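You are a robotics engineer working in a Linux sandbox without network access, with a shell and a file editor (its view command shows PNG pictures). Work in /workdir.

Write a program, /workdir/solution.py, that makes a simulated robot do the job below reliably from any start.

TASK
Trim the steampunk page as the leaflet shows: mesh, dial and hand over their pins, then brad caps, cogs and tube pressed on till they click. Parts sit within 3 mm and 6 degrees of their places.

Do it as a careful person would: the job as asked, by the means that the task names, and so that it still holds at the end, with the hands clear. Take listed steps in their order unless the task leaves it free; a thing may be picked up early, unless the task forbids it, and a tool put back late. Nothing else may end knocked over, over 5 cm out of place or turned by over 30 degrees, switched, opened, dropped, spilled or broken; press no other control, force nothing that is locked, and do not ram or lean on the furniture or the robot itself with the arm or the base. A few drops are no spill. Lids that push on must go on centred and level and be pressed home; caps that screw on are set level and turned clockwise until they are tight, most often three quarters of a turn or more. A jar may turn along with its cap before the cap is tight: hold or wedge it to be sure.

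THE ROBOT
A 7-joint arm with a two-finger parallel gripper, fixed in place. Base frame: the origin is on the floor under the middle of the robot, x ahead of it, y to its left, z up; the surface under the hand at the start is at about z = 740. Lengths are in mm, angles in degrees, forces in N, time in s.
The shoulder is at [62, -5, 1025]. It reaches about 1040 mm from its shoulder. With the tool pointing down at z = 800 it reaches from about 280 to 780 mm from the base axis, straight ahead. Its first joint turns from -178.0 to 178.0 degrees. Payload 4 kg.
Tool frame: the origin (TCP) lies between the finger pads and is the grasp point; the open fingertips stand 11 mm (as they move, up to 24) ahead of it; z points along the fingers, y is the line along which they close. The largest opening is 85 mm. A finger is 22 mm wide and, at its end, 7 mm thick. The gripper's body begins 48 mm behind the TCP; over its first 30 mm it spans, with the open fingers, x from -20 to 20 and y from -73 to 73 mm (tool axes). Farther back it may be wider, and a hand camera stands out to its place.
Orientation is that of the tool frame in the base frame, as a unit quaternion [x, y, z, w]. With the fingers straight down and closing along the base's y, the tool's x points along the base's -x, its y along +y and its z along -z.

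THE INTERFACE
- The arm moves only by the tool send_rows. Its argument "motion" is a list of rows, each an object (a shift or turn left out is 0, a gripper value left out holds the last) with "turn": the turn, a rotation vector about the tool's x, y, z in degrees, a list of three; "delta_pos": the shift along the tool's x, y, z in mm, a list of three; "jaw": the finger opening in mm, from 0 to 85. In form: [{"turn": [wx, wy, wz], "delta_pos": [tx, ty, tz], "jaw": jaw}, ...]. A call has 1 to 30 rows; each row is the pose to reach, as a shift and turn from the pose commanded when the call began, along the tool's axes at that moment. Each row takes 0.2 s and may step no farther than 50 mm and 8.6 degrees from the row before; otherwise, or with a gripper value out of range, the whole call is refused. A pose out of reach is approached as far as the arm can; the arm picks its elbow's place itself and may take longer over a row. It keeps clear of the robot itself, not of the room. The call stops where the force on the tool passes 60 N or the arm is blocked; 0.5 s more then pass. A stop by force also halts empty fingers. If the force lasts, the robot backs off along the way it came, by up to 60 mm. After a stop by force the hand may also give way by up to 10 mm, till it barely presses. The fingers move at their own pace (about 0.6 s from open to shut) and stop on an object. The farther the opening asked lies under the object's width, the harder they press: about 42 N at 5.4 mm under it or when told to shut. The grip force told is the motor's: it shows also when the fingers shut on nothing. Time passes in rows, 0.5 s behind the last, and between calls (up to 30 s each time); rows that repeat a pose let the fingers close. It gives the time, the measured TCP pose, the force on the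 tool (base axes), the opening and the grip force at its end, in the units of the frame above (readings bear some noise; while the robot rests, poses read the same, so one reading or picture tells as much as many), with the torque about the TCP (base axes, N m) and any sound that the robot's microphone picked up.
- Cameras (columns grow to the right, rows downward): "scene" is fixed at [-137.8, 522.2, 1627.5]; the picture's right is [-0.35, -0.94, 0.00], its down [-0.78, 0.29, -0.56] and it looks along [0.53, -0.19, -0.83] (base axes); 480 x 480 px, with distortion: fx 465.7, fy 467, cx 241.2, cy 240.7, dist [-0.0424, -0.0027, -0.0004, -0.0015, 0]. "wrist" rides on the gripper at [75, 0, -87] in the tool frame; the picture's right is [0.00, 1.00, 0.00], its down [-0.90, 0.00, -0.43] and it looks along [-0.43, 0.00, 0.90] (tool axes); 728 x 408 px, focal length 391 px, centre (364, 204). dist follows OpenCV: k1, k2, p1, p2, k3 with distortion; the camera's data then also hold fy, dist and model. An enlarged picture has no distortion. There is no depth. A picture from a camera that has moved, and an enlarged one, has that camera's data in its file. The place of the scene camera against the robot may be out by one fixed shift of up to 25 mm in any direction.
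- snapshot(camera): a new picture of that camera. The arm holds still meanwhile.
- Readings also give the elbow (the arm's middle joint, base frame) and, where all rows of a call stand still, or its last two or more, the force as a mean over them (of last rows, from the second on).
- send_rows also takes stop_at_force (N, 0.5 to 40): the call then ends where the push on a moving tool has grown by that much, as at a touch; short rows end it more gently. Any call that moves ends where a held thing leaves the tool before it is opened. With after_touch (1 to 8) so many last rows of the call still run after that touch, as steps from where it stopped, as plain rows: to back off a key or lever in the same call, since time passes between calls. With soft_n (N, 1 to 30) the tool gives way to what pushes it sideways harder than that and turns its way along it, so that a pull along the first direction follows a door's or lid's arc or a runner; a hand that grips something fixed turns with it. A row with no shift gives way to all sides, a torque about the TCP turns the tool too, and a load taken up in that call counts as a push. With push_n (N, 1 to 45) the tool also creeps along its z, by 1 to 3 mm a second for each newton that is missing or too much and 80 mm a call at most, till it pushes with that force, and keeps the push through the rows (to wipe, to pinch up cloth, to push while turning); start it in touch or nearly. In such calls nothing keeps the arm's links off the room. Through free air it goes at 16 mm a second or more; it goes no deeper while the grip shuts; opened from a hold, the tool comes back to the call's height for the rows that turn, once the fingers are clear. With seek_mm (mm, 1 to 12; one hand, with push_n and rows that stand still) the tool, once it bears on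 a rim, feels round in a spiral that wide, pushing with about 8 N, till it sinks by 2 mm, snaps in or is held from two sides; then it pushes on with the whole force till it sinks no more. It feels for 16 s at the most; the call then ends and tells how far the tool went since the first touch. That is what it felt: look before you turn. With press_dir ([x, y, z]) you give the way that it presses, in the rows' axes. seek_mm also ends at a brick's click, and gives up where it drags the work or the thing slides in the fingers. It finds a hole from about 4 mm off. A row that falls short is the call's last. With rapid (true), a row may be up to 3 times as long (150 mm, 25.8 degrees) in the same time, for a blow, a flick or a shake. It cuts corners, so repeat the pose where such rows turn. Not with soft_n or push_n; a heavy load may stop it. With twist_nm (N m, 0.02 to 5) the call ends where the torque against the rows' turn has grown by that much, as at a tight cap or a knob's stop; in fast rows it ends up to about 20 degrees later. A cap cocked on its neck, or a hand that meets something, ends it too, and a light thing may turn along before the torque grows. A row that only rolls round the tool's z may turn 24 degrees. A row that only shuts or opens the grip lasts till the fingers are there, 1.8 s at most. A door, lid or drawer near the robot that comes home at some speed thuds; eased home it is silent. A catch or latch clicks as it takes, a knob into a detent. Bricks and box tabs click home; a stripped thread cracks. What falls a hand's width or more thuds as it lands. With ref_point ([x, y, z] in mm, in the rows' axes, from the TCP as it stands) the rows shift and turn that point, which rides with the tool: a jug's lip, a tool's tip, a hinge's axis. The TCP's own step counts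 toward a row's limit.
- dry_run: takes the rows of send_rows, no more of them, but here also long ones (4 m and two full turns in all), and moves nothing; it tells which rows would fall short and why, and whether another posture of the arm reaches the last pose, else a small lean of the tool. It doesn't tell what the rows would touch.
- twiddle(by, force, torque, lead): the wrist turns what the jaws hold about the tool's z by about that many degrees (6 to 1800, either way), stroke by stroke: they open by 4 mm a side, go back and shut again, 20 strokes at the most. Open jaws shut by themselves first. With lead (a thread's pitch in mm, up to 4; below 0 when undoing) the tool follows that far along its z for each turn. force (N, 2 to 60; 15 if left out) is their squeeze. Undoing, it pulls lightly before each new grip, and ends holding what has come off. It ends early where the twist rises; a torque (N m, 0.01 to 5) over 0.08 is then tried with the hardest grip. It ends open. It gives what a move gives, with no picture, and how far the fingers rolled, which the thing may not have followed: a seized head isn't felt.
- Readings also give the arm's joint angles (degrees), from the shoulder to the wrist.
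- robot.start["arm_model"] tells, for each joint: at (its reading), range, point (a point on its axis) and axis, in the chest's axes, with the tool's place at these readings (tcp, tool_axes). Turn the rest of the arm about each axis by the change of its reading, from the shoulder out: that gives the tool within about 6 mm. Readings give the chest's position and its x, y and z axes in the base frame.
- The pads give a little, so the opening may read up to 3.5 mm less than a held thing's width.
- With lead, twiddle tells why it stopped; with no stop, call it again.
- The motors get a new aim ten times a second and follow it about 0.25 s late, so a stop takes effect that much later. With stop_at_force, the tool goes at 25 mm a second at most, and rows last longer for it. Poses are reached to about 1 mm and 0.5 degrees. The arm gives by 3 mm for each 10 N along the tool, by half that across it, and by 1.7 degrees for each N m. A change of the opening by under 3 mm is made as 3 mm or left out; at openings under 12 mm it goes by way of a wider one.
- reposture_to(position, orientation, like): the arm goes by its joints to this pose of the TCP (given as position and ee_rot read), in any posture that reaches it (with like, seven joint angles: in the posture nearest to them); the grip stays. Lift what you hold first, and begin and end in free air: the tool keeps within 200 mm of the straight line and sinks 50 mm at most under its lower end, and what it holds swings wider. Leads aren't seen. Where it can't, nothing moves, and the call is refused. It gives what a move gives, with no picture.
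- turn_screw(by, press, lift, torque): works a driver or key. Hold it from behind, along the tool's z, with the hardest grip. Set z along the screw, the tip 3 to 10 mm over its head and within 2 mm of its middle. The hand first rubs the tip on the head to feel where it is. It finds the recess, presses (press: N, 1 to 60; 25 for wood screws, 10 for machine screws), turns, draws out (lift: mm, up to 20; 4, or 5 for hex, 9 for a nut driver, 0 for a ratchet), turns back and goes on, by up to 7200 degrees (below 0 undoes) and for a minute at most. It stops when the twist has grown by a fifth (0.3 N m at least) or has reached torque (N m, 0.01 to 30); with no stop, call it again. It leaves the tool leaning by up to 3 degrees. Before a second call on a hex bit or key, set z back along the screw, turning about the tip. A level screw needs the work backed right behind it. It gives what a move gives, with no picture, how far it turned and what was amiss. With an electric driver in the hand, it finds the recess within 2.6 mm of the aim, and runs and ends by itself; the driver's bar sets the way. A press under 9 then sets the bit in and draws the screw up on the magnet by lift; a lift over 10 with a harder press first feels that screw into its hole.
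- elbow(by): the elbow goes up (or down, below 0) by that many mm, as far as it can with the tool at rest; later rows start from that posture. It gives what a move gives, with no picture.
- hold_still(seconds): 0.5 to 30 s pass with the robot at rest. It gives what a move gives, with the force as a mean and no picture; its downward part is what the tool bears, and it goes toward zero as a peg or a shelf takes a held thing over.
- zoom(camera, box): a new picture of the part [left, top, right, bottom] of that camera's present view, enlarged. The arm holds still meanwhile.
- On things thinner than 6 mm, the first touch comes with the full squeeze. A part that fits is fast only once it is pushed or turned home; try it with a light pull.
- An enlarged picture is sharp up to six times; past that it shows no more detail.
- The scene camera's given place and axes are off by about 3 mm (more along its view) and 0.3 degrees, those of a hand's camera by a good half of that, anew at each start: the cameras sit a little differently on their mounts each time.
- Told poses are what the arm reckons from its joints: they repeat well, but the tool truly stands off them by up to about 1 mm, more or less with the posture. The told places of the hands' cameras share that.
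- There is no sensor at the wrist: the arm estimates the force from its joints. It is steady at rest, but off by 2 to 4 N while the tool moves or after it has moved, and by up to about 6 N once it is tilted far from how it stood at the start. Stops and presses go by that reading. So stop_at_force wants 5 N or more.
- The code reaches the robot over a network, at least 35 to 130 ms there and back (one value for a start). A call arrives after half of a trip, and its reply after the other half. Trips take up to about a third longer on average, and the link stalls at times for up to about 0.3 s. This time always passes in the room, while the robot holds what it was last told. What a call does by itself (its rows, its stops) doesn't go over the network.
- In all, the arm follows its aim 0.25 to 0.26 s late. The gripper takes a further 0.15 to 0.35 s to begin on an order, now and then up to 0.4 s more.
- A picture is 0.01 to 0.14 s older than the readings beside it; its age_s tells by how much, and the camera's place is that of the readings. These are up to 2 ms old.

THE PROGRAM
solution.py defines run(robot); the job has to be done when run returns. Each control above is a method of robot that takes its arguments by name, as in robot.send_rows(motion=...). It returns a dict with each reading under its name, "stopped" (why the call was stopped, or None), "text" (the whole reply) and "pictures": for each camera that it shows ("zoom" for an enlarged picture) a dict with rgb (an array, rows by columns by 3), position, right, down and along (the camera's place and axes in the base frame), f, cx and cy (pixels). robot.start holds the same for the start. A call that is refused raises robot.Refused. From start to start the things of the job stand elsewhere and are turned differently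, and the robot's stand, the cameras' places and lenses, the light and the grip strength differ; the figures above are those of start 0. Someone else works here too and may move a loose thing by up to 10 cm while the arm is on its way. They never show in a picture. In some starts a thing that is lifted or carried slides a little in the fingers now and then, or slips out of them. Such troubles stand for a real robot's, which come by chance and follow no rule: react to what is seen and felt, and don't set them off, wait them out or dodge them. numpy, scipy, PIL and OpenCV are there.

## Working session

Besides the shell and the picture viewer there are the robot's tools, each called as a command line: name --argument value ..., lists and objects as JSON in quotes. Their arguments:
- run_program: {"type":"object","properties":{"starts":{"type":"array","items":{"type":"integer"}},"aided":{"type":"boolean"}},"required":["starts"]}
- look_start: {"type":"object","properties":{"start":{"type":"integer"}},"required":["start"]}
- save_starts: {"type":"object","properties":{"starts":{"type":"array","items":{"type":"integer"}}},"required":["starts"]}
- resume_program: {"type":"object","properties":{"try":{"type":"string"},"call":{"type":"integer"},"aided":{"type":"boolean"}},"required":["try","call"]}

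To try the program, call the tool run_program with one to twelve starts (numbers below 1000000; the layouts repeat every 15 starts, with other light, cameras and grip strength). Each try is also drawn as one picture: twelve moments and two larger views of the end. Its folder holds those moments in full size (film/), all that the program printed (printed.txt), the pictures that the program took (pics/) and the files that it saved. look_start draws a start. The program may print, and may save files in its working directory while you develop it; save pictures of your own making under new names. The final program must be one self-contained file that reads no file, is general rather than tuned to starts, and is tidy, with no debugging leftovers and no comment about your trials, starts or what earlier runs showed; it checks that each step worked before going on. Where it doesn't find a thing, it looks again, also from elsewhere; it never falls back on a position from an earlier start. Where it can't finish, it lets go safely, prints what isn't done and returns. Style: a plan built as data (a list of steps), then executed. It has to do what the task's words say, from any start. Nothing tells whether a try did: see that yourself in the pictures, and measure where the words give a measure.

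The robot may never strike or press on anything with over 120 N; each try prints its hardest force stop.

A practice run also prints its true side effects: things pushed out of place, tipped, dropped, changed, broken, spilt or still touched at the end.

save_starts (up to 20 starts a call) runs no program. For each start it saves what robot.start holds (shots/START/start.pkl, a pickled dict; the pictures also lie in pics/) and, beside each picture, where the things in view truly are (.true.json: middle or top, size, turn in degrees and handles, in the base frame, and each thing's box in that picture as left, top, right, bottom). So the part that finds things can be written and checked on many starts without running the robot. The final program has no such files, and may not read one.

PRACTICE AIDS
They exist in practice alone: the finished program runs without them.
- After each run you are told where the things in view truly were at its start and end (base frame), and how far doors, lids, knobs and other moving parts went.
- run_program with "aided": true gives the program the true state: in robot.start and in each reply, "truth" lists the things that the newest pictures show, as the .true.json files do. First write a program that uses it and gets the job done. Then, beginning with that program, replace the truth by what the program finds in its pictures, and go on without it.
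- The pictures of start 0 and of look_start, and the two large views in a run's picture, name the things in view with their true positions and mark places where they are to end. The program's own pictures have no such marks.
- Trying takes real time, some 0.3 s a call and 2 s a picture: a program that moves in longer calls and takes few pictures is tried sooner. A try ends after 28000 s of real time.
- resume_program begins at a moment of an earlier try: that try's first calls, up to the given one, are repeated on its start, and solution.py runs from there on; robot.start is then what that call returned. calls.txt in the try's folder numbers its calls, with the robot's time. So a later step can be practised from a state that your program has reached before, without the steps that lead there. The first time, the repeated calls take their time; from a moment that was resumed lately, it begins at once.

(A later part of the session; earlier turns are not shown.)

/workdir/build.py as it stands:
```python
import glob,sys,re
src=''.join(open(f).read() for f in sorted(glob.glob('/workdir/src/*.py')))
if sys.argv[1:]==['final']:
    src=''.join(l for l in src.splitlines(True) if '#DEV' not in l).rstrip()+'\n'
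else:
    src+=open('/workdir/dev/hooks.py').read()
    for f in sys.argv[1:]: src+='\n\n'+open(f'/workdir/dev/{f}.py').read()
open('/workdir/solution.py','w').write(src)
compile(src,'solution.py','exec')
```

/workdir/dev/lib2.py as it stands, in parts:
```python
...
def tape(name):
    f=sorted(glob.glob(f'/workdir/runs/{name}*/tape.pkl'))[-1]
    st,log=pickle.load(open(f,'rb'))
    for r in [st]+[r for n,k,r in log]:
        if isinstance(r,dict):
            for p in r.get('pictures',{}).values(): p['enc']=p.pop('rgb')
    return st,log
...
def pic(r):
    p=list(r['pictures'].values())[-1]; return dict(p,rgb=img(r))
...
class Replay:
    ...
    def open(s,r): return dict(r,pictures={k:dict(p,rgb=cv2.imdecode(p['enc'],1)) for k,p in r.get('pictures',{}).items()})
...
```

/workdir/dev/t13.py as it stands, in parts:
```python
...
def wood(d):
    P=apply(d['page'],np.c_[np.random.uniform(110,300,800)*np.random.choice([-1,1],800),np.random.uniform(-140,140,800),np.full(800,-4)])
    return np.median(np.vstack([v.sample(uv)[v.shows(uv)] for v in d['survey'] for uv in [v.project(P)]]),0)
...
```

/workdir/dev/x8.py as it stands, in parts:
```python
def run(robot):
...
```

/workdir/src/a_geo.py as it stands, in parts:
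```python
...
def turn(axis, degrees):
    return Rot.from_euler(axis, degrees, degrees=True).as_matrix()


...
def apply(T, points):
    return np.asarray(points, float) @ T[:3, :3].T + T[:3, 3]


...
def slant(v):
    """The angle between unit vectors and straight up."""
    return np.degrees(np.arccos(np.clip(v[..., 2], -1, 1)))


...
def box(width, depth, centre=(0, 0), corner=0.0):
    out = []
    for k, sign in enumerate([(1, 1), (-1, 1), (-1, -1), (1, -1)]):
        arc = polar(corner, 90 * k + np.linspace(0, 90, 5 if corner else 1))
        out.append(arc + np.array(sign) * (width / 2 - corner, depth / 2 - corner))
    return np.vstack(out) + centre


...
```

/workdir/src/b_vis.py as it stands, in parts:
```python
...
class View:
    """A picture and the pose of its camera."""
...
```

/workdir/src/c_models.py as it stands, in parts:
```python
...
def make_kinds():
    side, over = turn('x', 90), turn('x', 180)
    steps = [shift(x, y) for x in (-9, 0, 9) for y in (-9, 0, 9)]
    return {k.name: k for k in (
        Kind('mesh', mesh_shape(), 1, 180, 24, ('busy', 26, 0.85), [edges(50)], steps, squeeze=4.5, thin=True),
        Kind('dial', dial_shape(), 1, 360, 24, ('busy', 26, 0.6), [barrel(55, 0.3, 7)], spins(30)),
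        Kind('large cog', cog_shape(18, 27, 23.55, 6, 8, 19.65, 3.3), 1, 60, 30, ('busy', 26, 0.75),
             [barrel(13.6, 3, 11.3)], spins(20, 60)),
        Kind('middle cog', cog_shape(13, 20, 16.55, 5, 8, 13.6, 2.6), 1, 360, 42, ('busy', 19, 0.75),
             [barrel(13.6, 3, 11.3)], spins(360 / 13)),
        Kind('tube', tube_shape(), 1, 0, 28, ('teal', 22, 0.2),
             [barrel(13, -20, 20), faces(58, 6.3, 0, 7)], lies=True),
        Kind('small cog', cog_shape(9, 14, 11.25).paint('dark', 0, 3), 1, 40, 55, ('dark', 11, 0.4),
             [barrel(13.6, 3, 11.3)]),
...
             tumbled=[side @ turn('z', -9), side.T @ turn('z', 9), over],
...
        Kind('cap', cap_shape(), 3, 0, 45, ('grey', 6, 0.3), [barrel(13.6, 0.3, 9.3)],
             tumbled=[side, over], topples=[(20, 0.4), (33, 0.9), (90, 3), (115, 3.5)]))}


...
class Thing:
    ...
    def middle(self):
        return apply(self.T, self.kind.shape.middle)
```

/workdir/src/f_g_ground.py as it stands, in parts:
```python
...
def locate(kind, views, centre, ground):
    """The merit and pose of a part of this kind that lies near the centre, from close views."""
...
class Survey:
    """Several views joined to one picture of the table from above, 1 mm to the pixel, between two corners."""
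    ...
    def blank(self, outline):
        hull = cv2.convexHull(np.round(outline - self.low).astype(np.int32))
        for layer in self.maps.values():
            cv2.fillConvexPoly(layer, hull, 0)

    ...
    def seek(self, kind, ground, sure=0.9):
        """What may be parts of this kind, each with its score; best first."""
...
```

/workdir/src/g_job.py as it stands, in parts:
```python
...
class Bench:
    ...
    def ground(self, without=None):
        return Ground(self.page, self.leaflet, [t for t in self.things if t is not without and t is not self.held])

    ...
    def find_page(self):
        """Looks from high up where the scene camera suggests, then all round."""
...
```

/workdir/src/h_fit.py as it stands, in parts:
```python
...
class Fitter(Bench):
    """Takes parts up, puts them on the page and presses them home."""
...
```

View /tmp/w1.png

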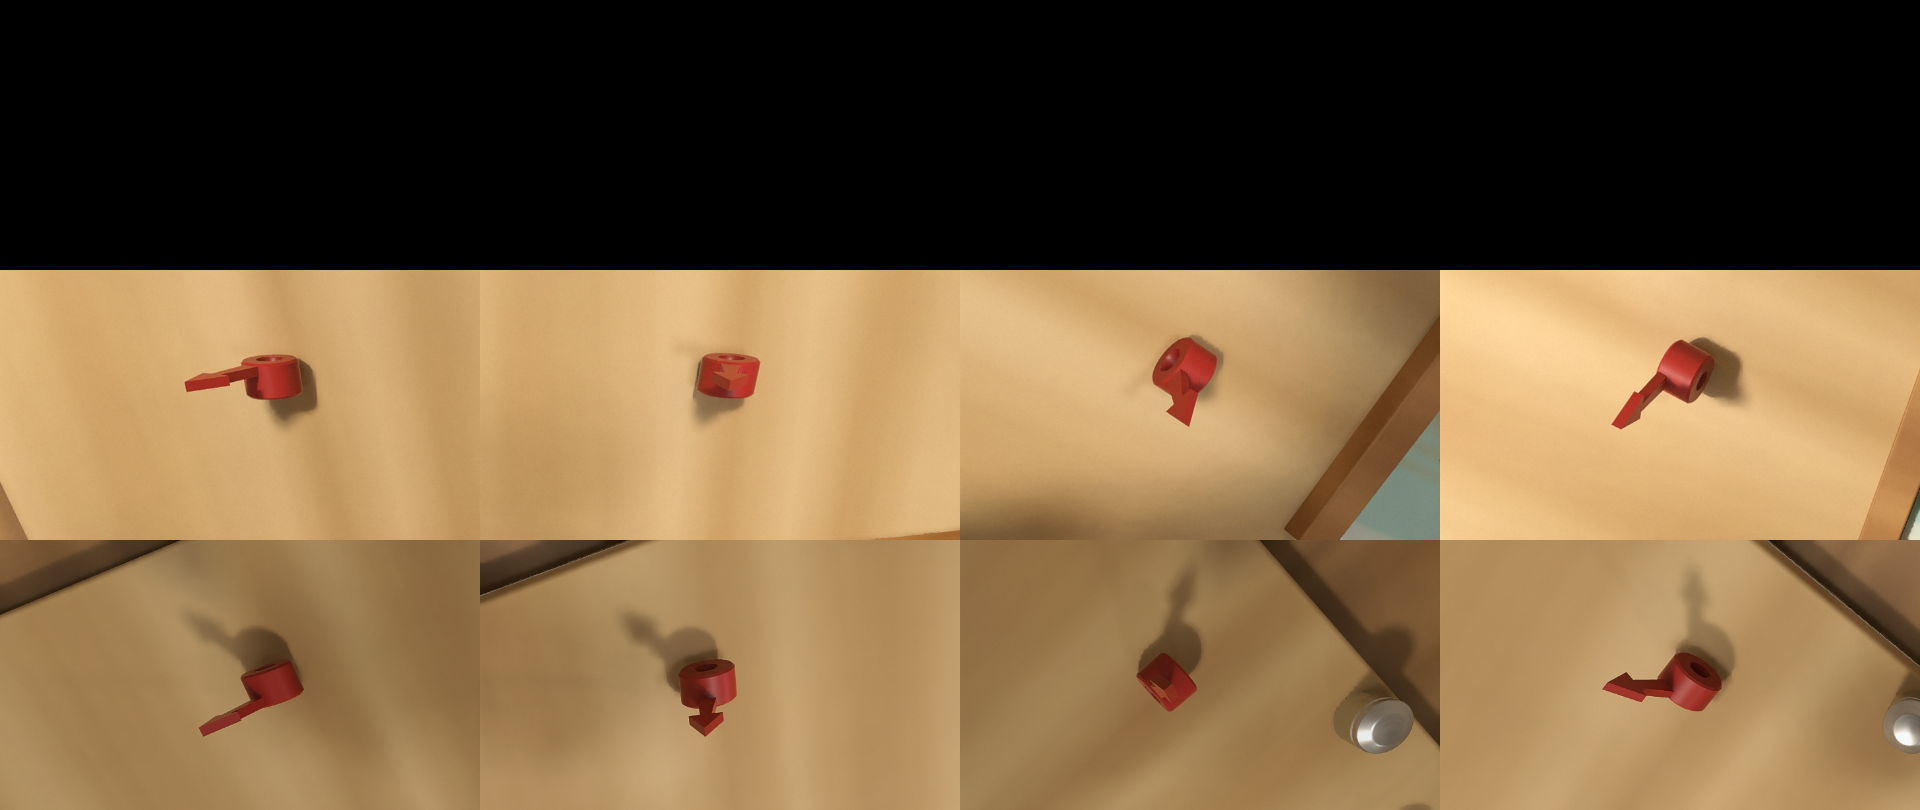

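```bash
cd /workdir && python - <<'E'
p='/workdir/src/c_models.py'; s=open(p).read()
s=s.replace("""tumbled=[side @ turn('z', -9), side.T @ turn('z', 9), over],""","""tumbled=[side @ turn('z', roll) for roll in (-9, 45, 90, 135, 189)] + [over],""")
open(p,'w').write(s)
E
cat > dev/w2.py <<'E'
exec(open('/workdir/dev/lib2.py').read())
exec(open('/workdir/dev/x8.py').read())
import builtins
def print(*a,**k):
    s=' '.join(map(str,a))
    if any(w in s for w in ('hand','TAKE','TROUBLE','ROUND','SHOVE')): builtins.print(s[:150], round(time.process_time()))
try: run(Replay(sys.argv[1],int(sys.argv[2])))
except (Replay.End,AssertionError) as e: builtins.print('end',e)
E
export OMP_NUM_THREADS=1; (timeout 550 python dev/w2.py 051_start20 140 > /tmp/a.txt 2>&1 & timeout 550 python dev/w2.py 051_start5_ 200 > /tmp/b0.txt 2>&1; sed -i 's/{name}\*\/tape/{name}\/tape/' /dev/null; wait); cat /tmp/a.txt; cat /tmp/b0.txt | tail -3; ls -d runs/051*
```

```text
ROUND 0 33.3 3
  seen hand 0.51 [176. 154.  -9.] 7
  close hand 0.77 [176.5 153.7  -8.7] tilt 90 11
TAKE at [177. 154.  -9.] slant 90 lean 9 -> 55 tilt 35 up [-0.2  -0.54  0.82] 11
TROUBLE out of reach 11
  close hand 0.74 [177.1 153.7  -8.8] tilt 88 15
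TAKE at [177. 154.  -9.] slant 88 lean 2 -> 45 tilt 46 up [ 0.   -0.72  0.69] 15
  close hand 0.95 [195.3  19.3   0. ] tilt 0 19
TAKE at [195.  19.   0.] slant 0 lean 0 -> 0 tilt 0 up [ 0. -0.  1.] 19
end (64, 'send_rows', 'reposture_to')
  File "<string>", line 68, in __init__
  File "<string>", line 53, in tape
IndexError: list index out of range
runs/051_start1
runs/051_start125
runs/051_start20
runs/051_start35
runs/051_start5
runs/051_start50sed: couldn't edit /dev/null: not a regular file
```

```bash
cd /workdir && cat > dev/w2.py <<'E'
exec(open('/workdir/dev/lib2.py').read())
import builtins
def print(*a,**k): pass
name=sys.argv[1]
r=Replay(name); f=Fitter(r); f.find_page(); k=f.kinds['hand']
f.arm.wood[:]=(205,160,108)
def view(i): return View(pic(r.log[i][2]),f.arm.mount,f.arm.wood)
zs=[i for i,(n,kw,rep) in enumerate(r.log) if n=='zoom']
def tr(i):
    t=[t for t in (r.log[i][2].get('truth') or []) if 'watch hand' in t['name']]
    return t[0] if t else None
up=[i for i in zs if tr(i) and 760<tr(i)['centre'][2]<768]
dist=lambda i: norm(view(i).T[:3,3]-tr(i)['centre'])
close=[i for i in up if dist(i)<220][:6]; far=[i for i in up if dist(i)>300][:4]
v=view(far[0] if far else close[0]); f.arm.wood[:]=np.median(v.rgb.reshape(-1,3),0) if not far else np.median(view(close[0]).rgb.reshape(-1,3),0)
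g=f.ground()
for a,b in zip(close[::2],close[1::2]):
    c=np.array(tr(a)['centre'])-(0,0,9); t0=time.time()
    s,T=locate(k,[view(a),view(b)],c,g)
    builtins.print('close',a,b,'%.2f'%s,apply(T,k.shape.middle).round(1),tr(a)['centre'],'slant %.0f'%slant(T[:3,2]),'arrow',T[:3,0].round(2),'%.1fs'%(time.time()-t0))
for i in far:
    S=Survey([view(i)],f.page,(-600,-207),(600,330)); S.blank(box(191,255)); t0=time.time()
    builtins.print('far',i,[('%.2f'%s,t.middle.round()) for s,t in S.seek(k,g)][:3],tr(i)['centre'],'%.1fs'%(time.time()-t0))
E
sed -i "s#glob.glob(f'/workdir/runs/{name}\*/tape.pkl'))\[-1\]#glob.glob(f'/workdir/runs/{name}/tape.pkl') or glob.glob(f'/workdir/runs/{name}*/tape.pkl'))[-1]#" dev/lib2.py; grep -n "tape.pkl" dev/lib2.py
export OMP_NUM_THREADS=1; for s in 20 5 35; do timeout 250 python dev/w2.py 051_start$s; done
```

```text
53:    f=sorted(glob.glob(f'/workdir/runs/{name}/tape.pkl') or glob.glob(f'/workdir/runs/{name}*/tape.pkl'))[-1]
close 112 115 0.69 [221.4 544.7 762.8] [221.0, 545.0, 763.0] slant 91 arrow [-0.3  -0.25  0.92] 3.5s
close 117 119 0.60 [221.5 544.7 762.4] [221.0, 545.0, 763.0] slant 90 arrow [-0.29 -0.23  0.93] 3.4s
close 133 135 0.61 [221.6 544.9 762.9] [221.0, 545.0, 763.0] slant 91 arrow [-0.27 -0.23  0.93] 3.5s
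far 123 [('0.35', array([228., 547., 753.]))] [221.0, 545.0, 763.0] 0.6s
far 143 [('0.34', array([228., 546., 753.]))] [221.0, 545.0, 763.0] 0.6s
far 173 [('0.35', array([220., 542., 753.]))] [221.0, 545.0, 763.0] 0.7s
far 201 [('0.37', array([221., 543., 753.]))] [221.0, 545.0, 763.0] 0.8s
close 149 151 0.74 [486.1 324.2 763.2] [486.0, 323.0, 763.0] slant 92 arrow [0.15 0.36 0.92] 3.4s
close 153 155 0.60 [486.1 324.5 761.4] [486.0, 323.0, 763.0] slant 91 arrow [0.15 0.37 0.92] 3.4s
close 158 160 0.62 [486.4 323.8 762.4] [486.0, 323.0, 763.0] slant 91 arrow [0.15 0.35 0.92] 3.4s
far 168 [] [486.0, 323.0, 763.0] 0.0s
far 170 [('0.32', array([485., 322., 753.]))] [486.0, 323.0, 763.0] 0.7s
far 172 [] [486.0, 323.0, 763.0] 0.0s
far 174 [] [486.0, 323.0, 763.0] 0.0s
close 115 117 0.71 [546.5 263.7 763.1] [546.0, 264.0, 763.0] slant 91 arrow [0.3  0.23 0.93] 3.7s
close 119 122 0.70 [546.2 264.  762.8] [546.0, 264.0, 763.0] slant 91 arrow [0.29 0.24 0.93] 3.6s
```

```bash
cd /workdir && sed -i 's/for roll in (-9, 45, 90, 135, 189)/for roll in (-9, 22, 67, 113, 158, 189)/' src/c_models.py && export OMP_NUM_THREADS=1 && timeout 250 python dev/w2.py 051_start20 && python build.py x8 main
```

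```text
close 112 115 0.71 [221.4 544.6 762.8] [221.0, 545.0, 763.0] slant 91 arrow [-0.3  -0.24  0.92] 4.1s
close 117 119 0.66 [221.5 544.8 762.7] [221.0, 545.0, 763.0] slant 90 arrow [-0.28 -0.24  0.93] 4.0s
close 133 135 0.63 [221.6 544.9 762.9] [221.0, 545.0, 763.0] slant 91 arrow [-0.27 -0.23  0.93] 4.1s
far 123 [('0.37', array([222., 542., 753.]))] [221.0, 545.0, 763.0] 0.6s
far 143 [('0.35', array([221., 543., 753.]))] [221.0, 545.0, 763.0] 0.7s
far 173 [('0.40', array([221., 543., 753.]))] [221.0, 545.0, 763.0] 0.8s
far 201 [('0.42', array([220., 542., 753.]))] [221.0, 545.0, 763.0] 0.9s
```

run_program --starts '[5,20,35,50,3,9,12,14]' --aided true

```text
start 5: the program ran to its end; ended at 714 s after 341 calls; force stops 0; side effects: none; picture: runs/052_start5/film.png
truly, at the start (base frame, mm): stiffened mesh patch middle [308.0, 647.0, 758.0], turned -45.0 degrees; pocket watch dial middle [607.0, 392.0, 753.0], turned 102.0 degrees; red watch hand middle [612.0, 468.0, 745.0], turned -40.0 degrees; silver brad cap middle [530.0, 210.0, 755.0], turned 95.0 degrees; silver brad cap middle [491.0, 195.0, 755.0], turned 126.0 degrees; silver brad cap middle [433.0, 311.0, 755.0], turned -141.0 degrees; large page cog middle [176.0, 665.0, 756.0], turned -110.0 degrees; middle page cog middle [133.0, 510.0, 753.0], turned 15.0 degrees; small page cog middle [57.0, 613.0, 752.0], turned -172.0 degrees; teal glitter tube middle [282.0, 812.0, 747.0], turned 148.0 degrees; mesh-printed board page middle [378.0, 484.0, 763.0], turned -45.0 degrees; page project board middle [378.0, 484.0, 748.0], turned -45.0 degrees
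truly, at the end (base frame, mm): stiffened mesh patch middle [308.0, 647.0, 758.0], turned -45.0 degrees; pocket watch dial middle [607.0, 392.0, 753.0], turned 102.0 degrees; red watch hand middle [154.0, 604.0, 754.0], turned 68.0 degrees; silver brad cap middle [530.0, 210.0, 755.0], turned 95.0 degrees; silver brad cap middle [491.0, 195.0, 755.0], turned 126.0 degrees; silver brad cap middle [433.0, 311.0, 755.0], turned -141.0 degrees; large page cog middle [176.0, 665.0, 756.0], turned -110.0 degrees; middle page cog middle [133.0, 510.0, 753.0], turned 15.0 degrees; small page cog middle [57.0, 613.0, 752.0], turned -172.0 degrees; teal glitter tube middle [282.0, 812.0, 747.0], turned 148.0 degrees; mesh-printed board page middle [378.0, 484.0, 763.0], turned -45.0 degrees; page project board middle [378.0, 484.0, 748.0], turned -45.0 degrees

start 20: the program ran to its end; ended at 698 s after 334 calls; force stops 0; side effects: none; picture: runs/052_start20/film.png
truly, at the start (base frame, mm): stiffened mesh patch middle [308.0, 647.0, 758.0], turned -45.0 degrees; pocket watch dial middle [607.0, 392.0, 753.0], turned 102.0 degrees; silver brad cap middle [530.0, 210.0, 755.0], turned 95.0 degrees; silver brad cap middle [491.0, 195.0, 755.0], turned 126.0 degrees; silver brad cap middle [433.0, 311.0, 755.0], turned -141.0 degrees; large page cog middle [176.0, 665.0, 756.0], turned -110.0 degrees; middle page cog middle [133.0, 510.0, 753.0], turned 15.0 degrees; small page cog middle [57.0, 613.0, 752.0], turned -172.0 degrees; teal glitter tube middle [282.0, 812.0, 747.0], turned 148.0 degrees
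truly, at the end (base frame, mm): stiffened mesh patch middle [308.0, 643.0, 758.0], turned -54.0 degrees; pocket watch dial middle [607.0, 392.0, 753.0], turned 102.0 degrees; red watch hand middle [225.0, 505.0, 753.0], turned -19.0 degrees; large page cog middle [176.0, 665.0, 756.0], turned -110.0 degrees; middle page cog middle [133.0, 510.0, 753.0], turned 15.0 degrees; small page cog middle [57.0, 613.0, 752.0], turned -172.0 degrees; teal glitter tube middle [282.0, 812.0, 747.0], turned 148.0 degrees; mesh-printed board page middle [378.0, 484.0, 763.0], turned -45.0 degrees; page project board middle [378.0, 484.0, 748.0], turned -45.0 degrees

start 35: the program ran to its end; ended at 646 s after 298 calls; force stops 0; side effects: none; picture: runs/052_start35/film.png
truly, at the start (base frame, mm): stiffened mesh patch middle [308.0, 647.0, 758.0], turned -45.0 degrees; pocket watch dial middle [607.0, 392.0, 753.0], turned 102.0 degrees; red watch hand middle [612.0, 468.0, 745.0], turned -40.0 degrees; silver brad cap middle [530.0, 210.0, 755.0], turned 95.0 degrees; silver brad cap middle [491.0, 195.0, 755.0], turned 126.0 degrees; silver brad cap middle [433.0, 311.0, 755.0], turned -141.0 degrees; large page cog middle [176.0, 665.0, 756.0], turned -110.0 degrees; middle page cog middle [133.0, 510.0, 753.0], turned 15.0 degrees; small page cog middle [57.0, 613.0, 752.0], turned -172.0 degrees; teal glitter tube middle [282.0, 812.0, 747.0], turned 148.0 degrees; mesh-printed board page middle [378.0, 484.0, 763.0], turned -45.0 degrees; page project board middle [378.0, 484.0, 748.0], turned -45.0 degrees
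truly, at the end (base frame, mm): stiffened mesh patch middle [308.0, 647.0, 758.0], turned -45.0 degrees; pocket watch dial middle [607.0, 392.0, 753.0], turned 102.0 degrees; red watch hand middle [474.0, 309.0, 753.0], turned 161.0 degrees; silver brad cap middle [530.0, 210.0, 755.0], turned 95.0 degrees; silver brad cap middle [491.0, 195.0, 755.0], turned 126.0 degrees; silver brad cap middle [433.0, 311.0, 755.0], turned -141.0 degrees; large page cog middle [176.0, 665.0, 756.0], turned -110.0 degrees; middle page cog middle [104.0, 506.0, 747.0], turned 12.0 degrees; small page cog middle [57.0, 613.0, 752.0], turned -172.0 degrees; teal glitter tube middle [282.0, 812.0, 747.0], turned 148.0 degrees; mesh-printed board page middle [378.0, 484.0, 763.0], turned -45.0 degrees; page project board middle [378.0, 484.0, 748.0], turned -45.0 degrees; page leaflet middle [639.0, 683.0, 873.0], turned -28.0 degrees

start 50: the program ran to its end; ended at 603 s after 281 calls; force stops 0; side effects: none; picture: runs/052_start50/film.png
truly, at the start (base frame, mm): stiffened mesh patch middle [308.0, 647.0, 758.0], turned -45.0 degrees; pocket watch dial middle [607.0, 392.0, 753.0], turned 102.0 degrees; red watch hand middle [612.0, 468.0, 745.0], turned -40.0 degrees; silver brad cap middle [530.0, 210.0, 755.0], turned 95.0 degrees; silver brad cap middle [491.0, 195.0, 755.0], turned 126.0 degrees; silver brad cap middle [433.0, 311.0, 755.0], turned -141.0 degrees; large page cog middle [176.0, 665.0, 756.0], turned -110.0 degrees; middle page cog middle [133.0, 510.0, 753.0], turned 15.0 degrees; small page cog middle [57.0, 613.0, 752.0], turned -172.0 degrees; teal glitter tube middle [282.0, 812.0, 747.0], turned 148.0 degrees; mesh-printed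 board page middle [378.0, 484.0, 763.0], turned -45.0 degrees; page project board middle [378.0, 484.0, 748.0], turned -45.0 degrees
truly, at the end (base frame, mm): stiffened mesh patch middle [308.0, 648.0, 758.0], turned -45.0 degrees; pocket watch dial middle [607.0, 392.0, 753.0], turned 102.0 degrees; red watch hand middle [536.0, 308.0, 753.0], turned 16.0 degrees; silver brad cap middle [530.0, 210.0, 755.0], turned 95.0 degrees; silver brad cap middle [491.0, 195.0, 755.0], turned 126.0 degrees; silver brad cap middle [433.0, 311.0, 755.0], turned -141.0 degrees; large page cog middle [176.0, 665.0, 756.0], turned -110.0 degrees; middle page cog middle [133.0, 510.0, 753.0], turned 15.0 degrees; small page cog middle [57.0, 613.0, 752.0], turned -172.0 degrees; teal glitter tube middle [282.0, 812.0, 747.0], turned 148.0 degrees; mesh-printed board page middle [378.0, 484.0, 763.0], turned -45.0 degrees; page project board middle [378.0, 484.0, 748.0], turned -45.0 degrees; page leaflet middle [639.0, 683.0, 873.0], turned -28.0 degrees

start 3: the program ran to its end; ended at 439 s after 201 calls; force stops 0; side effects: none; picture: runs/052_start3/film.png
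truly, at the start (base frame, mm): stiffened mesh patch middle [308.0, 576.0, 758.0], turned -45.0 degrees; pocket watch dial middle [605.0, 403.0, 751.0], turned 47.0 degrees; red watch hand middle [572.0, 297.0, 753.0], turned 21.0 degrees; silver brad cap middle [460.0, 197.0, 755.0], turned -73.0 degrees; silver brad cap middle [409.0, 247.0, 755.0], turned 106.0 degrees; silver brad cap middle [423.0, 185.0, 755.0], turned 57.0 degrees; large page cog middle [244.0, 517.0, 756.0], turned -36.0 degrees; middle page cog middle [130.0, 468.0, 756.0], turned -135.0 degrees; small page cog middle [84.0, 569.0, 753.0], turned -5.0 degrees; teal glitter tube middle [306.0, 731.0, 751.0], turned -126.0 degrees; mesh-printed board page middle [378.0, 414.0, 763.0], turned -45.0 degrees; page project board middle [378.0, 414.0, 748.0], turned -45.0 degrees
truly, at the end (base frame, mm): stiffened mesh patch middle [308.0, 576.0, 758.0], turned -45.0 degrees; pocket watch dial middle [605.0, 403.0, 751.0], turned 47.0 degrees; red watch hand middle [195.0, 584.0, 763.0], turned 39.0 degrees; silver brad cap middle [460.0, 197.0, 755.0], turned -73.0 degrees; silver brad cap middle [409.0, 247.0, 755.0], turned 106.0 degrees; silver brad cap middle [423.0, 185.0, 755.0], turned 57.0 degrees; large page cog middle [244.0, 517.0, 756.0], turned -36.0 degrees; middle page cog middle [130.0, 468.0, 756.0], turned -135.0 degrees; small page cog middle [84.0, 569.0, 753.0], turned -5.0 degrees; teal glitter tube middle [306.0, 731.0, 751.0], turned -126.0 degrees; mesh-printed board page middle [378.0, 414.0, 763.0], turned -45.0 degrees; page project board middle [378.0, 414.0, 748.0], turned -45.0 degrees; page leaflet middle [605.0, 636.0, 873.0], turned -49.0 degrees

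start 9: the program ran to its end; ended at 455 s after 214 calls; force stops 0; side effects: none; picture: runs/052_start9/film.png
truly, at the start (base frame, mm): stiffened mesh patch middle [237.0, 647.0, 758.0], turned -45.0 degrees; pocket watch dial middle [526.0, 441.0, 753.0], turned 152.0 degrees; red watch hand middle [489.0, 376.0, 753.0], turned -43.0 degrees; silver brad cap middle [187.0, 373.0, 746.0], turned 23.0 degrees; silver brad cap middle [480.0, 299.0, 755.0], turned 127.0 degrees; silver brad cap middle [433.0, 319.0, 755.0], turned 180.0 degrees; large page cog middle [37.0, 576.0, 756.0], turned -136.0 degrees; middle page cog middle [11.0, 653.0, 747.0], turned 143.0 degrees; small page cog middle [114.0, 465.0, 754.0], turned 72.0 degrees; teal glitter tube middle [235.0, 829.0, 747.0], turned 177.0 degrees; mesh-printed board page middle [308.0, 484.0, 763.0], turned -45.0 degrees; page project board middle [308.0, 484.0, 748.0], turned -45.0 degrees
truly, at the end (base frame, mm): stiffened mesh patch middle [237.0, 647.0, 758.0], turned -45.0 degrees; pocket watch dial middle [526.0, 441.0, 753.0], turned 153.0 degrees; red watch hand middle [171.0, 583.0, 754.0], turned 59.0 degrees; silver brad cap middle [187.0, 373.0, 746.0], turned 23.0 degrees; silver brad cap middle [480.0, 299.0, 755.0], turned 127.0 degrees; silver brad cap middle [433.0, 319.0, 755.0], turned 180.0 degrees; large page cog middle [37.0, 575.0, 756.0], turned -136.0 degrees; middle page cog middle [11.0, 653.0, 747.0], turned 143.0 degrees; mesh-printed board page middle [308.0, 484.0, 763.0], turned -45.0 degrees; page project board middle [308.0, 484.0, 748.0], turned -45.0 degrees; page leaflet middle [433.0, 798.0, 873.0], turned -46.0 degrees

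start 12: the program ran to its end; ended at 482 s after 220 calls; force stops 0; side effects: none; picture: runs/052_start12/film.png
truly, at the start (base frame, mm): stiffened mesh patch middle [272.0, 541.0, 758.0], turned -45.0 degrees; pocket watch dial middle [644.0, 283.0, 753.0], turned 113.0 degrees; red watch hand middle [435.0, 508.0, 749.0], turned 24.0 degrees; silver brad cap middle [384.0, 237.0, 755.0], turned -25.0 degrees; silver brad cap middle [344.0, 201.0, 755.0], turned 133.0 degrees; silver brad cap middle [446.0, 100.0, 755.0], turned -31.0 degrees; large page cog middle [111.0, 378.0, 752.0], turned -46.0 degrees; middle page cog middle [146.0, 563.0, 756.0], turned 122.0 degrees; small page cog middle [91.0, 459.0, 756.0], turned 34.0 degrees; teal glitter tube middle [179.0, 676.0, 752.0], turned -27.0 degrees; mesh-printed board page middle [343.0, 378.0, 763.0], turned -45.0 degrees; page project board middle [343.0, 378.0, 748.0], turned -45.0 degrees
truly, at the end (base frame, mm): stiffened mesh patch middle [272.0, 541.0, 758.0], turned -45.0 degrees; pocket watch dial middle [644.0, 283.0, 753.0], turned 113.0 degrees; red watch hand middle [129.0, 533.0, 753.0], turned 131.0 degrees; silver brad cap middle [384.0, 237.0, 755.0], turned -25.0 degrees; silver brad cap middle [344.0, 201.0, 755.0], turned 133.0 degrees; silver brad cap middle [446.0, 100.0, 755.0], turned -31.0 degrees; large page cog middle [111.0, 378.0, 752.0], turned -46.0 degrees; middle page cog middle [146.0, 563.0, 756.0], turned 122.0 degrees; small page cog middle [91.0, 459.0, 756.0], turned 34.0 degrees; teal glitter tube middle [179.0, 676.0, 752.0], turned -27.0 degrees; mesh-printed board page middle [343.0, 378.0, 763.0], turned -45.0 degrees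; page project board middle [343.0, 378.0, 748.0], turned -45.0 degrees

start 14: the program ran to its end; ended at 695 s after 322 calls; force stops 0; side effects: none; picture: runs/052_start14/film.png
truly, at the start (base frame, mm): stiffened mesh patch middle [272.0, 612.0, 758.0], turned -45.0 degrees; pocket watch dial middle [551.0, 396.0, 753.0], turned -50.0 degrees; red watch hand middle [521.0, 454.0, 753.0], turned -36.0 degrees; silver brad cap middle [376.0, 221.0, 755.0], turned 126.0 degrees; silver brad cap middle [354.0, 250.0, 755.0], turned 58.0 degrees; silver brad cap middle [284.0, 279.0, 746.0], turned 98.0 degrees; large page cog middle [168.0, 462.0, 756.0], turned 40.0 degrees; middle page cog middle [18.0, 544.0, 752.0], turned -131.0 degrees; small page cog middle [83.0, 654.0, 747.0], turned 41.0 degrees; teal glitter tube middle [184.0, 759.0, 752.0], turned 160.0 degrees
truly, at the end (base frame, mm): stiffened mesh patch middle [271.0, 609.0, 758.0], turned -46.0 degrees; pocket watch dial middle [551.0, 396.0, 753.0], turned -50.0 degrees; red watch hand middle [519.0, 332.0, 753.0], turned 75.0 degrees; silver brad cap middle [376.0, 221.0, 755.0], turned 126.0 degrees; silver brad cap middle [354.0, 250.0, 755.0], turned 58.0 degrees; silver brad cap middle [284.0, 279.0, 746.0], turned 98.0 degrees; large page cog middle [168.0, 462.0, 756.0], turned 40.0 degrees; middle page cog middle [18.0, 544.0, 752.0], turned -131.0 degrees; small page cog middle [83.0, 654.0, 747.0], turned 41.0 degrees; teal glitter tube middle [185.0, 761.0, 752.0], turned 160.0 degrees; mesh-printed board page middle [343.0, 449.0, 763.0], turned -45.0 degrees; page project board middle [343.0, 449.0, 748.0], turned -45.0 degrees; page leaflet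 middle [499.0, 752.0, 873.0], turned -62.0 degrees
```

```bash
cd /workdir; for s in 5 20 35 50 3 9 12 14; do echo "== $s"; grep "ROUND\|TAKE\|SHOVE\|TROUBLE\|FAILED\|Trace\|Error" runs/052_start$s/log.txt | sed 's/ up .*//; s/TAKE at //; s/slant /s/; s/lean //; s/ROUND/\nR/' | tr '\n' ' ' | sed 's/ R /\nR /g' | cut -c1-400; echo; done
```

```text
== 5

R 0 33.4 [176. 154. -9.] s90 10 -> 10 tilt 90 [192. 21. 1.] s90 1 -> 45 tilt 46 [196. 18. 0.] s0 0 -> 0 tilt 0 
R 1 172.5 [193. 5. 0.] s91 41 -> 15 tilt 35 [187. 11. 0.] s0 0 -> 0 tilt 0 
R 2 282.9 [192. -12. 0.] s89 59 -> 11 tilt 20 [192. -10. 1.] s0 0 -> 0 tilt 0 
R 3 387.3 [-181. -25. 0.] s1 1 -> 0 tilt 0 
R 4 447.2 [-192. -54. 1.] s88 38 -> 16 tilt 35 [-192. -52. 0.] s0 0 -> 0 tilt 0 
R 5 541.5 [231. -98. -0.] s180 60 -> 15 tilt 105 [ 227. -103. 10.] s89 2 -> 45 tilt 46 [220. -97. 0.] s2 2 -> 0 tilt 0 

== 20

R 0 34.1 [177. 154. -8.] s89 11 -> 55 tilt 35 [194. 19. 0.] s0 0 -> 0 tilt 0 
R 1 128.8 [218. -43. 1.] s89 59 -> 11 tilt 20 TROUBLE it slipped out of the fingers [234. -46. 0.] s0 0 -> 0 tilt 0 TROUBLE it slipped out of the fingers 
R 2 264.0 [151. -9. 0.] s0 0 -> 0 tilt 0 TROUBLE it slipped out of the fingers 
R 3 320.1 [137. -28. 1.] s90 40 -> 16 tilt 35 [154. -31. 0.] s0 0 -> 0 tilt 0 
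R 4 432.5 [-208. 3. 1.] s91 21 -> 21 tilt 91 [-200. -30. 1.] s89 2 -> 45 tilt 46 [-205. -32. 0.] s0 0 -> 0 tilt 0 
R 5 569.4 [-223. -69. 1.] s90 0 -> 45 tilt 46 [-187. -74. 0.] s0 0 -> 0 tilt 0 

== 35

R 0 32.2 [176. 154. -9.] s91 9 -> 9 tilt 91 [190. 20. 0.] s90 1 -> 45 tilt 46 [196. 20. 0.] s0 0 -> 0 tilt 0 
R 1 158.8 [-220. -38. 0.] s0 0 -> 0 tilt 0 
R 2 220.2 [-186. -86. 0.] s0 0 -> 0 tilt 0 
R 3 291.3 [148. -47. 0.] s0 0 -> 0 tilt 0 
R 4 358.2 [-134. -91. -0.] s179 60 -> 15 tilt 105 TROUBLE out of reach SHOVE at [-134. -91. -1.] s180 [-152. -104. -0.] s179 19 -> 55 tilt 105 [-157. -100. 10.] s90 3 -> 45 tilt 46 [-165. -107. -0.] s0 0 -> 0 tilt 0 
R 5 540.2 [-215. -22. 0.] s91 41 -> 16 tilt 35 [-199. -44. 0.] s0 0 -> 0 tilt 0 

== 50

R 0 33.9 [177. 154. -9.] s88 2 -> 45 tilt 46 [196. 20. -0.] s0 0 -> 0 tilt 0 
R 1 131.3 [ 223. -128. -0.] s0 0 -> 0 tilt 0 
R 2 204.7 [ 206. -101. -0.] s0 0 -> 0 tilt 0 
R 3 263.2 [-183. -50. -1.] s1 1 -> 0 tilt 0 
R 4 326.8 [-140. 13. 0.] s0 0 -> 0 tilt 0 
R 5 390.0 SHOVE at [ 190. -166. -8.] s93 SHOVE at [ 199. -165. -9.] s91 [ 216. -169. -9.] s91 1 -> 45 tilt 46 [ 224. -113. 0.] s0 0 -> 0 tilt 0 

== 3

R 0 34.2 [220. 54. 0.] s0 0 -> 0 tilt 0 
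R 1 92.7 [311. -87. 0.] s0 0 -> 0 tilt 0 
R 2 158.0 [182. -78. 0.] s0 0 -> 0 tilt 0 
R 3 232.9 [-139. -100. 0.] s1 1 -> 0 tilt 0 
R 4 292.2 [114. -54. 0.] s0 0 -> 0 tilt 0 
R 5 373.5 [288. 29. 0.] s1 1 -> 0 tilt 0 

== 9

R 0 36.8 [205. 52. 0.] s0 0 -> 0 tilt 0 
R 1 90.6 [175. -57. 0.] s0 0 -> 0 tilt 0 
R 2 146.0 [-283. -98. -1.] s1 1 -> 0 tilt 0 
R 3 207.3 [225. -74. 0.] s0 0 -> 0 tilt 0 
R 4 270.5 [166. -5. 0.] s0 0 -> 0 tilt 0 
R 5 334.8 [-170. -74. -0.] s89 59 -> 11 tilt 20 [-172. -72. 0.] s0 0 -> 0 tilt 0 

== 12

R 0 34.4 [-26. 157. -4.] s21 12 -> 10 tilt 0 
R 1 92.8 [204. -39. 0.] s2 2 -> 0 tilt 0 
R 2 156.7 [-210. -60. 0.] s0 0 -> 0 tilt 0 
R 3 218.3 [192. -86. 0.] s0 0 -> 0 tilt 0 
R 4 286.2 [281. -23. 0.] s0 0 -> 0 tilt 0 
R 5 357.7 [169. -74. 1.] s90 0 -> 45 tilt 46 [183. -61. 0.] s0 0 -> 0 tilt 0 

== 14

R 0 34.8 [123. 129. -0.] s0 0 -> 0 tilt 0 
R 1 91.5 [-191. 8. 0.] s89 1 -> 45 tilt 46 [-185. -17. -0.] s0 0 -> 0 tilt 0 
R 2 187.2 [211. 3. 0.] s0 0 -> 0 tilt 0 
R 3 247.0 [103. -77. 2.] s169 2 -> 2 tilt 169 [150. -80. -1.] s179 59 -> 15 tilt 105 TROUBLE out of reach [150. -80. -1.] s179 60 -> 15 tilt 105 TROUBLE out of reach SHOVE at [150. -81. -1.] s179 [150. -66. -1.] s179 60 -> 15 tilt 105 [152. -73. 10.] s90 2 -> 45 tilt 46 [143. -74. 0.] s0 0 -> 0 tilt 0 
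R 4 476.6 [-214. -89. -0.] s0 0 -> 0 tilt 0 
R 5 536.4 [225. -11. -1.] s179 59 -> 15 tilt 105 [221. -13. 10.] s90 12 -> 44 tilt 46 [210. -11. 1.] s3 3 -> 0 tilt 0 
```

```bash
cd /workdir && cat src/d_kin.py; sed -n 1,40p src/a_geo.py
```

```text
# ---------------------------------------------------------------- moving

class Kinematics:
    """The arm's geometry: where the tool is for given joints, and good joints for a pose."""

    def __init__(self, start):
        m = start['arm_model']
        axes, origin = np.array(start['chest axes'], float).T, np.array(start['chest position'], float)
        self.q0 = np.radians(m['at'])
        self.limit = np.radians(m['range'])
        self.point = np.array(m['point']) @ axes.T + origin
        self.axis = np.array(m['axis']) @ axes.T
        self.axis /= norm(self.axis, axis=1)[:, None]
        self.tool = pose(Rot.from_quat(start['ee_rot']).as_matrix(), start['position'])

    def forward(self, q):
        """Tool pose, and the points and axes of the joints."""
        turns = Rot.from_rotvec(self.axis * (q - self.q0)[:, None]).as_matrix()
        R, t = np.eye(3), np.zeros(3)
        points, axes = np.empty((7, 3)), np.empty((7, 3))
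        for i in range(7):
            points[i], axes[i] = R @ self.point[i] + t, R @ self.axis[i]
            R = R @ turns[i]
            t = points[i] - R @ self.point[i]
        return pose(R, t) @ self.tool, points, axes

    def solve(self, T, q, tidy=0.0):
        """Joints near q for the pose T, or None. tidy pulls the elbow upright."""
        lo, hi = self.limit[:, 0] + np.radians(4), self.limit[:, 1] - np.radians(4)
        lo[3] += np.radians(4)
        q = np.clip(q, lo, hi)
        for k in range(40):
            now, points, axes = self.forward(q)
            err = np.r_[(T[:3, 3] - now[:3, 3]) / 400, Rot.from_matrix(T[:3, :3] @ now[:3, :3].T).as_rotvec()]
            if np.abs(err).max() < 1e-3 and (k > 6 or not tidy):
                return q
            J = np.vstack([np.cross(axes, now[:3, 3] - points).T / 400, axes.T])
            pull = np.zeros(7)
            pull[2] = -tidy * q[2] * (k < 6)
            for _ in range(2):
                step = pull + J.T @ np.linalg.solve(J @ J.T + 1e-4 * np.eye(6), err - J @ pull)
                stuck = ((q <= lo) & (step < 0)) | ((q >= hi) & (step > 0))
                if not stuck.any():
                    break
                J[:, stuck], pull[stuck] = 0, 0
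            q = np.clip(q + step * min(1, 0.5 / (np.abs(step).max() + 1e-9)), lo, hi)
        return None

    def within(self, tools):
        """Whether the arm is long enough for these tool poses."""
        wrists = tools[:, :3, 3] - tools[:, :3, 2] * norm(self.tool[:3, 3] - self.point[5])
        joints = self.point[[1, 3, 5]]
        return norm(wrists - joints[0], axis=1) < 0.993 * norm(np.diff(joints, axis=0), axis=1).sum()

    def posture(self, T):
        """The elbow-up joints for the pose T, or None."""
        wrist = T[:3, 3] - T[:3, 2] * norm(self.tool[:3, 3] - self.point[5]) - self.point[0]
        q = np.radians([np.degrees(np.arctan2(wrist[1], wrist[0])), 35, 0, 85, 0, 60, 0])
        now = self.forward(q)[0]
        best = None
        rel = now[:3, :3].T @ T[:3, :3]
        roll = np.arctan2(rel[1, 0] - rel[0, 1], rel[0, 0] + rel[1, 1]) * np.sign(self.axis[6] @ self.tool[:3, 2])
        for r in [roll] + ([-np.sign(roll) * 3.0] if abs(roll) > 2.2 else []):
            q[6] = r
            found = self.solve(T, q.copy(), tidy=1.0)
            if found is not None and (best is None or self.strain(found) < self.strain(best)):
                best = found
        return best

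    def strain(self, q):
        """How awkward a posture is: elbow swung out, joints near their ends."""
        room = np.degrees(np.minimum(q - self.limit[:, 0], self.limit[:, 1] - q))
        return abs(np.degrees(q[2])) / 30 + np.sum(np.maximum(0, 1 - room / 25) ** 2) * 2


"""Trims the steampunk page: finds page and parts by their edges, then fits the parts one by one.

Poses are 4 x 4 matrices in mm. The page's frame has its origin in the middle of its printed face,
x to the right, y towards its top and z up. A part's frame has its origin at the foot of its bore.
"""
import contextlib
import functools
import itertools
import math
from dataclasses import dataclass

import cv2
import numpy as np
from numpy.linalg import inv, norm
from scipy import ndimage
from scipy.optimize import least_squares
from scipy.spatial.transform import Rotation as Rot


class Trouble(Exception):
    """A step did not work."""


# ---------------------------------------------------------------- geometry

def pose(R=np.eye(3), t=(0, 0, 0)):
    T = np.eye(4)
    T[:3, :3], T[:3, 3] = R, t
    return T


def turn(axis, degrees):
    return Rot.from_euler(axis, degrees, degrees=True).as_matrix()


def shift(x=0, y=0, z=0):
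    return pose(t=(x, y, z))


def nudge(x):
```

```bash
cd /workdir && python build.py final && cp solution.py final_v4.py && diff final_v3.py solution.py; awk 'length>130' solution.py | wc -l; grep -c DEV solution.py; wc -l solution.py
```

```text
572a573,582
>     def releases(self, R):
>         """Yields attitudes, with costs, in which to let it go so that it comes to lie better than at R.
>         When steeply tilted it has to land on its hub, or there is no telling which way it falls."""
>         yield self.rest, 0
>         for (tilt, cost), side in itertools.product(self.topples, range(0, 360, 20)):
>             U = turn('z', -side) @ turn('x', tilt) @ turn('z', side) @ self.rest
>             foot = self.points[(self.points @ U[2]).argmin()]
>             if tilt < 40 or tilt < max(50, slant(R[:, 2]) - 35) and norm(foot[:2]) < 8:
>                 yield U, cost
> 
598,600c608,610
<         Kind('hand', hand_shape(), 1, 360, 45, ('red', 12, 0.12), [barrel(12.4, 0.3, 7.5), faces(8, 6, 4, 12)],
<              tumbled=[side @ turn('z', -9), side.T @ turn('z', 9), over],
<              topples=[(20, 0.4), (35, 0.8), (46, 1.4), (90, 3), (115, 3.5)]),
---
>         Kind('hand', hand_shape(), 1, 360, 45, ('red', 12, 0.12), [barrel(12.4, 0.3, 7.5)],
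>              tumbled=[side @ turn('z', roll) for roll in (-9, 22, 67, 113, 158, 189)] + [over],
>              topples=[(20, 0.4), (35, 0.8), (46, 1.4), (90, 3), (105, 3.5)]),
1552,1554c1562
<         ways = [(kind.rest, 0)] + [(turn('z', -side) @ turn('x', tilt) @ turn('z', side) @ kind.rest, cost)
<                                    for tilt, cost in kind.topples for side in range(0, 360, 20)
<                                    if tilt < max(50, slant(thing.T[:3, 2]) - 35)]
---
>         ways = list(kind.releases(thing.T[:3, :3]))
0
0
1785 solution.py
```

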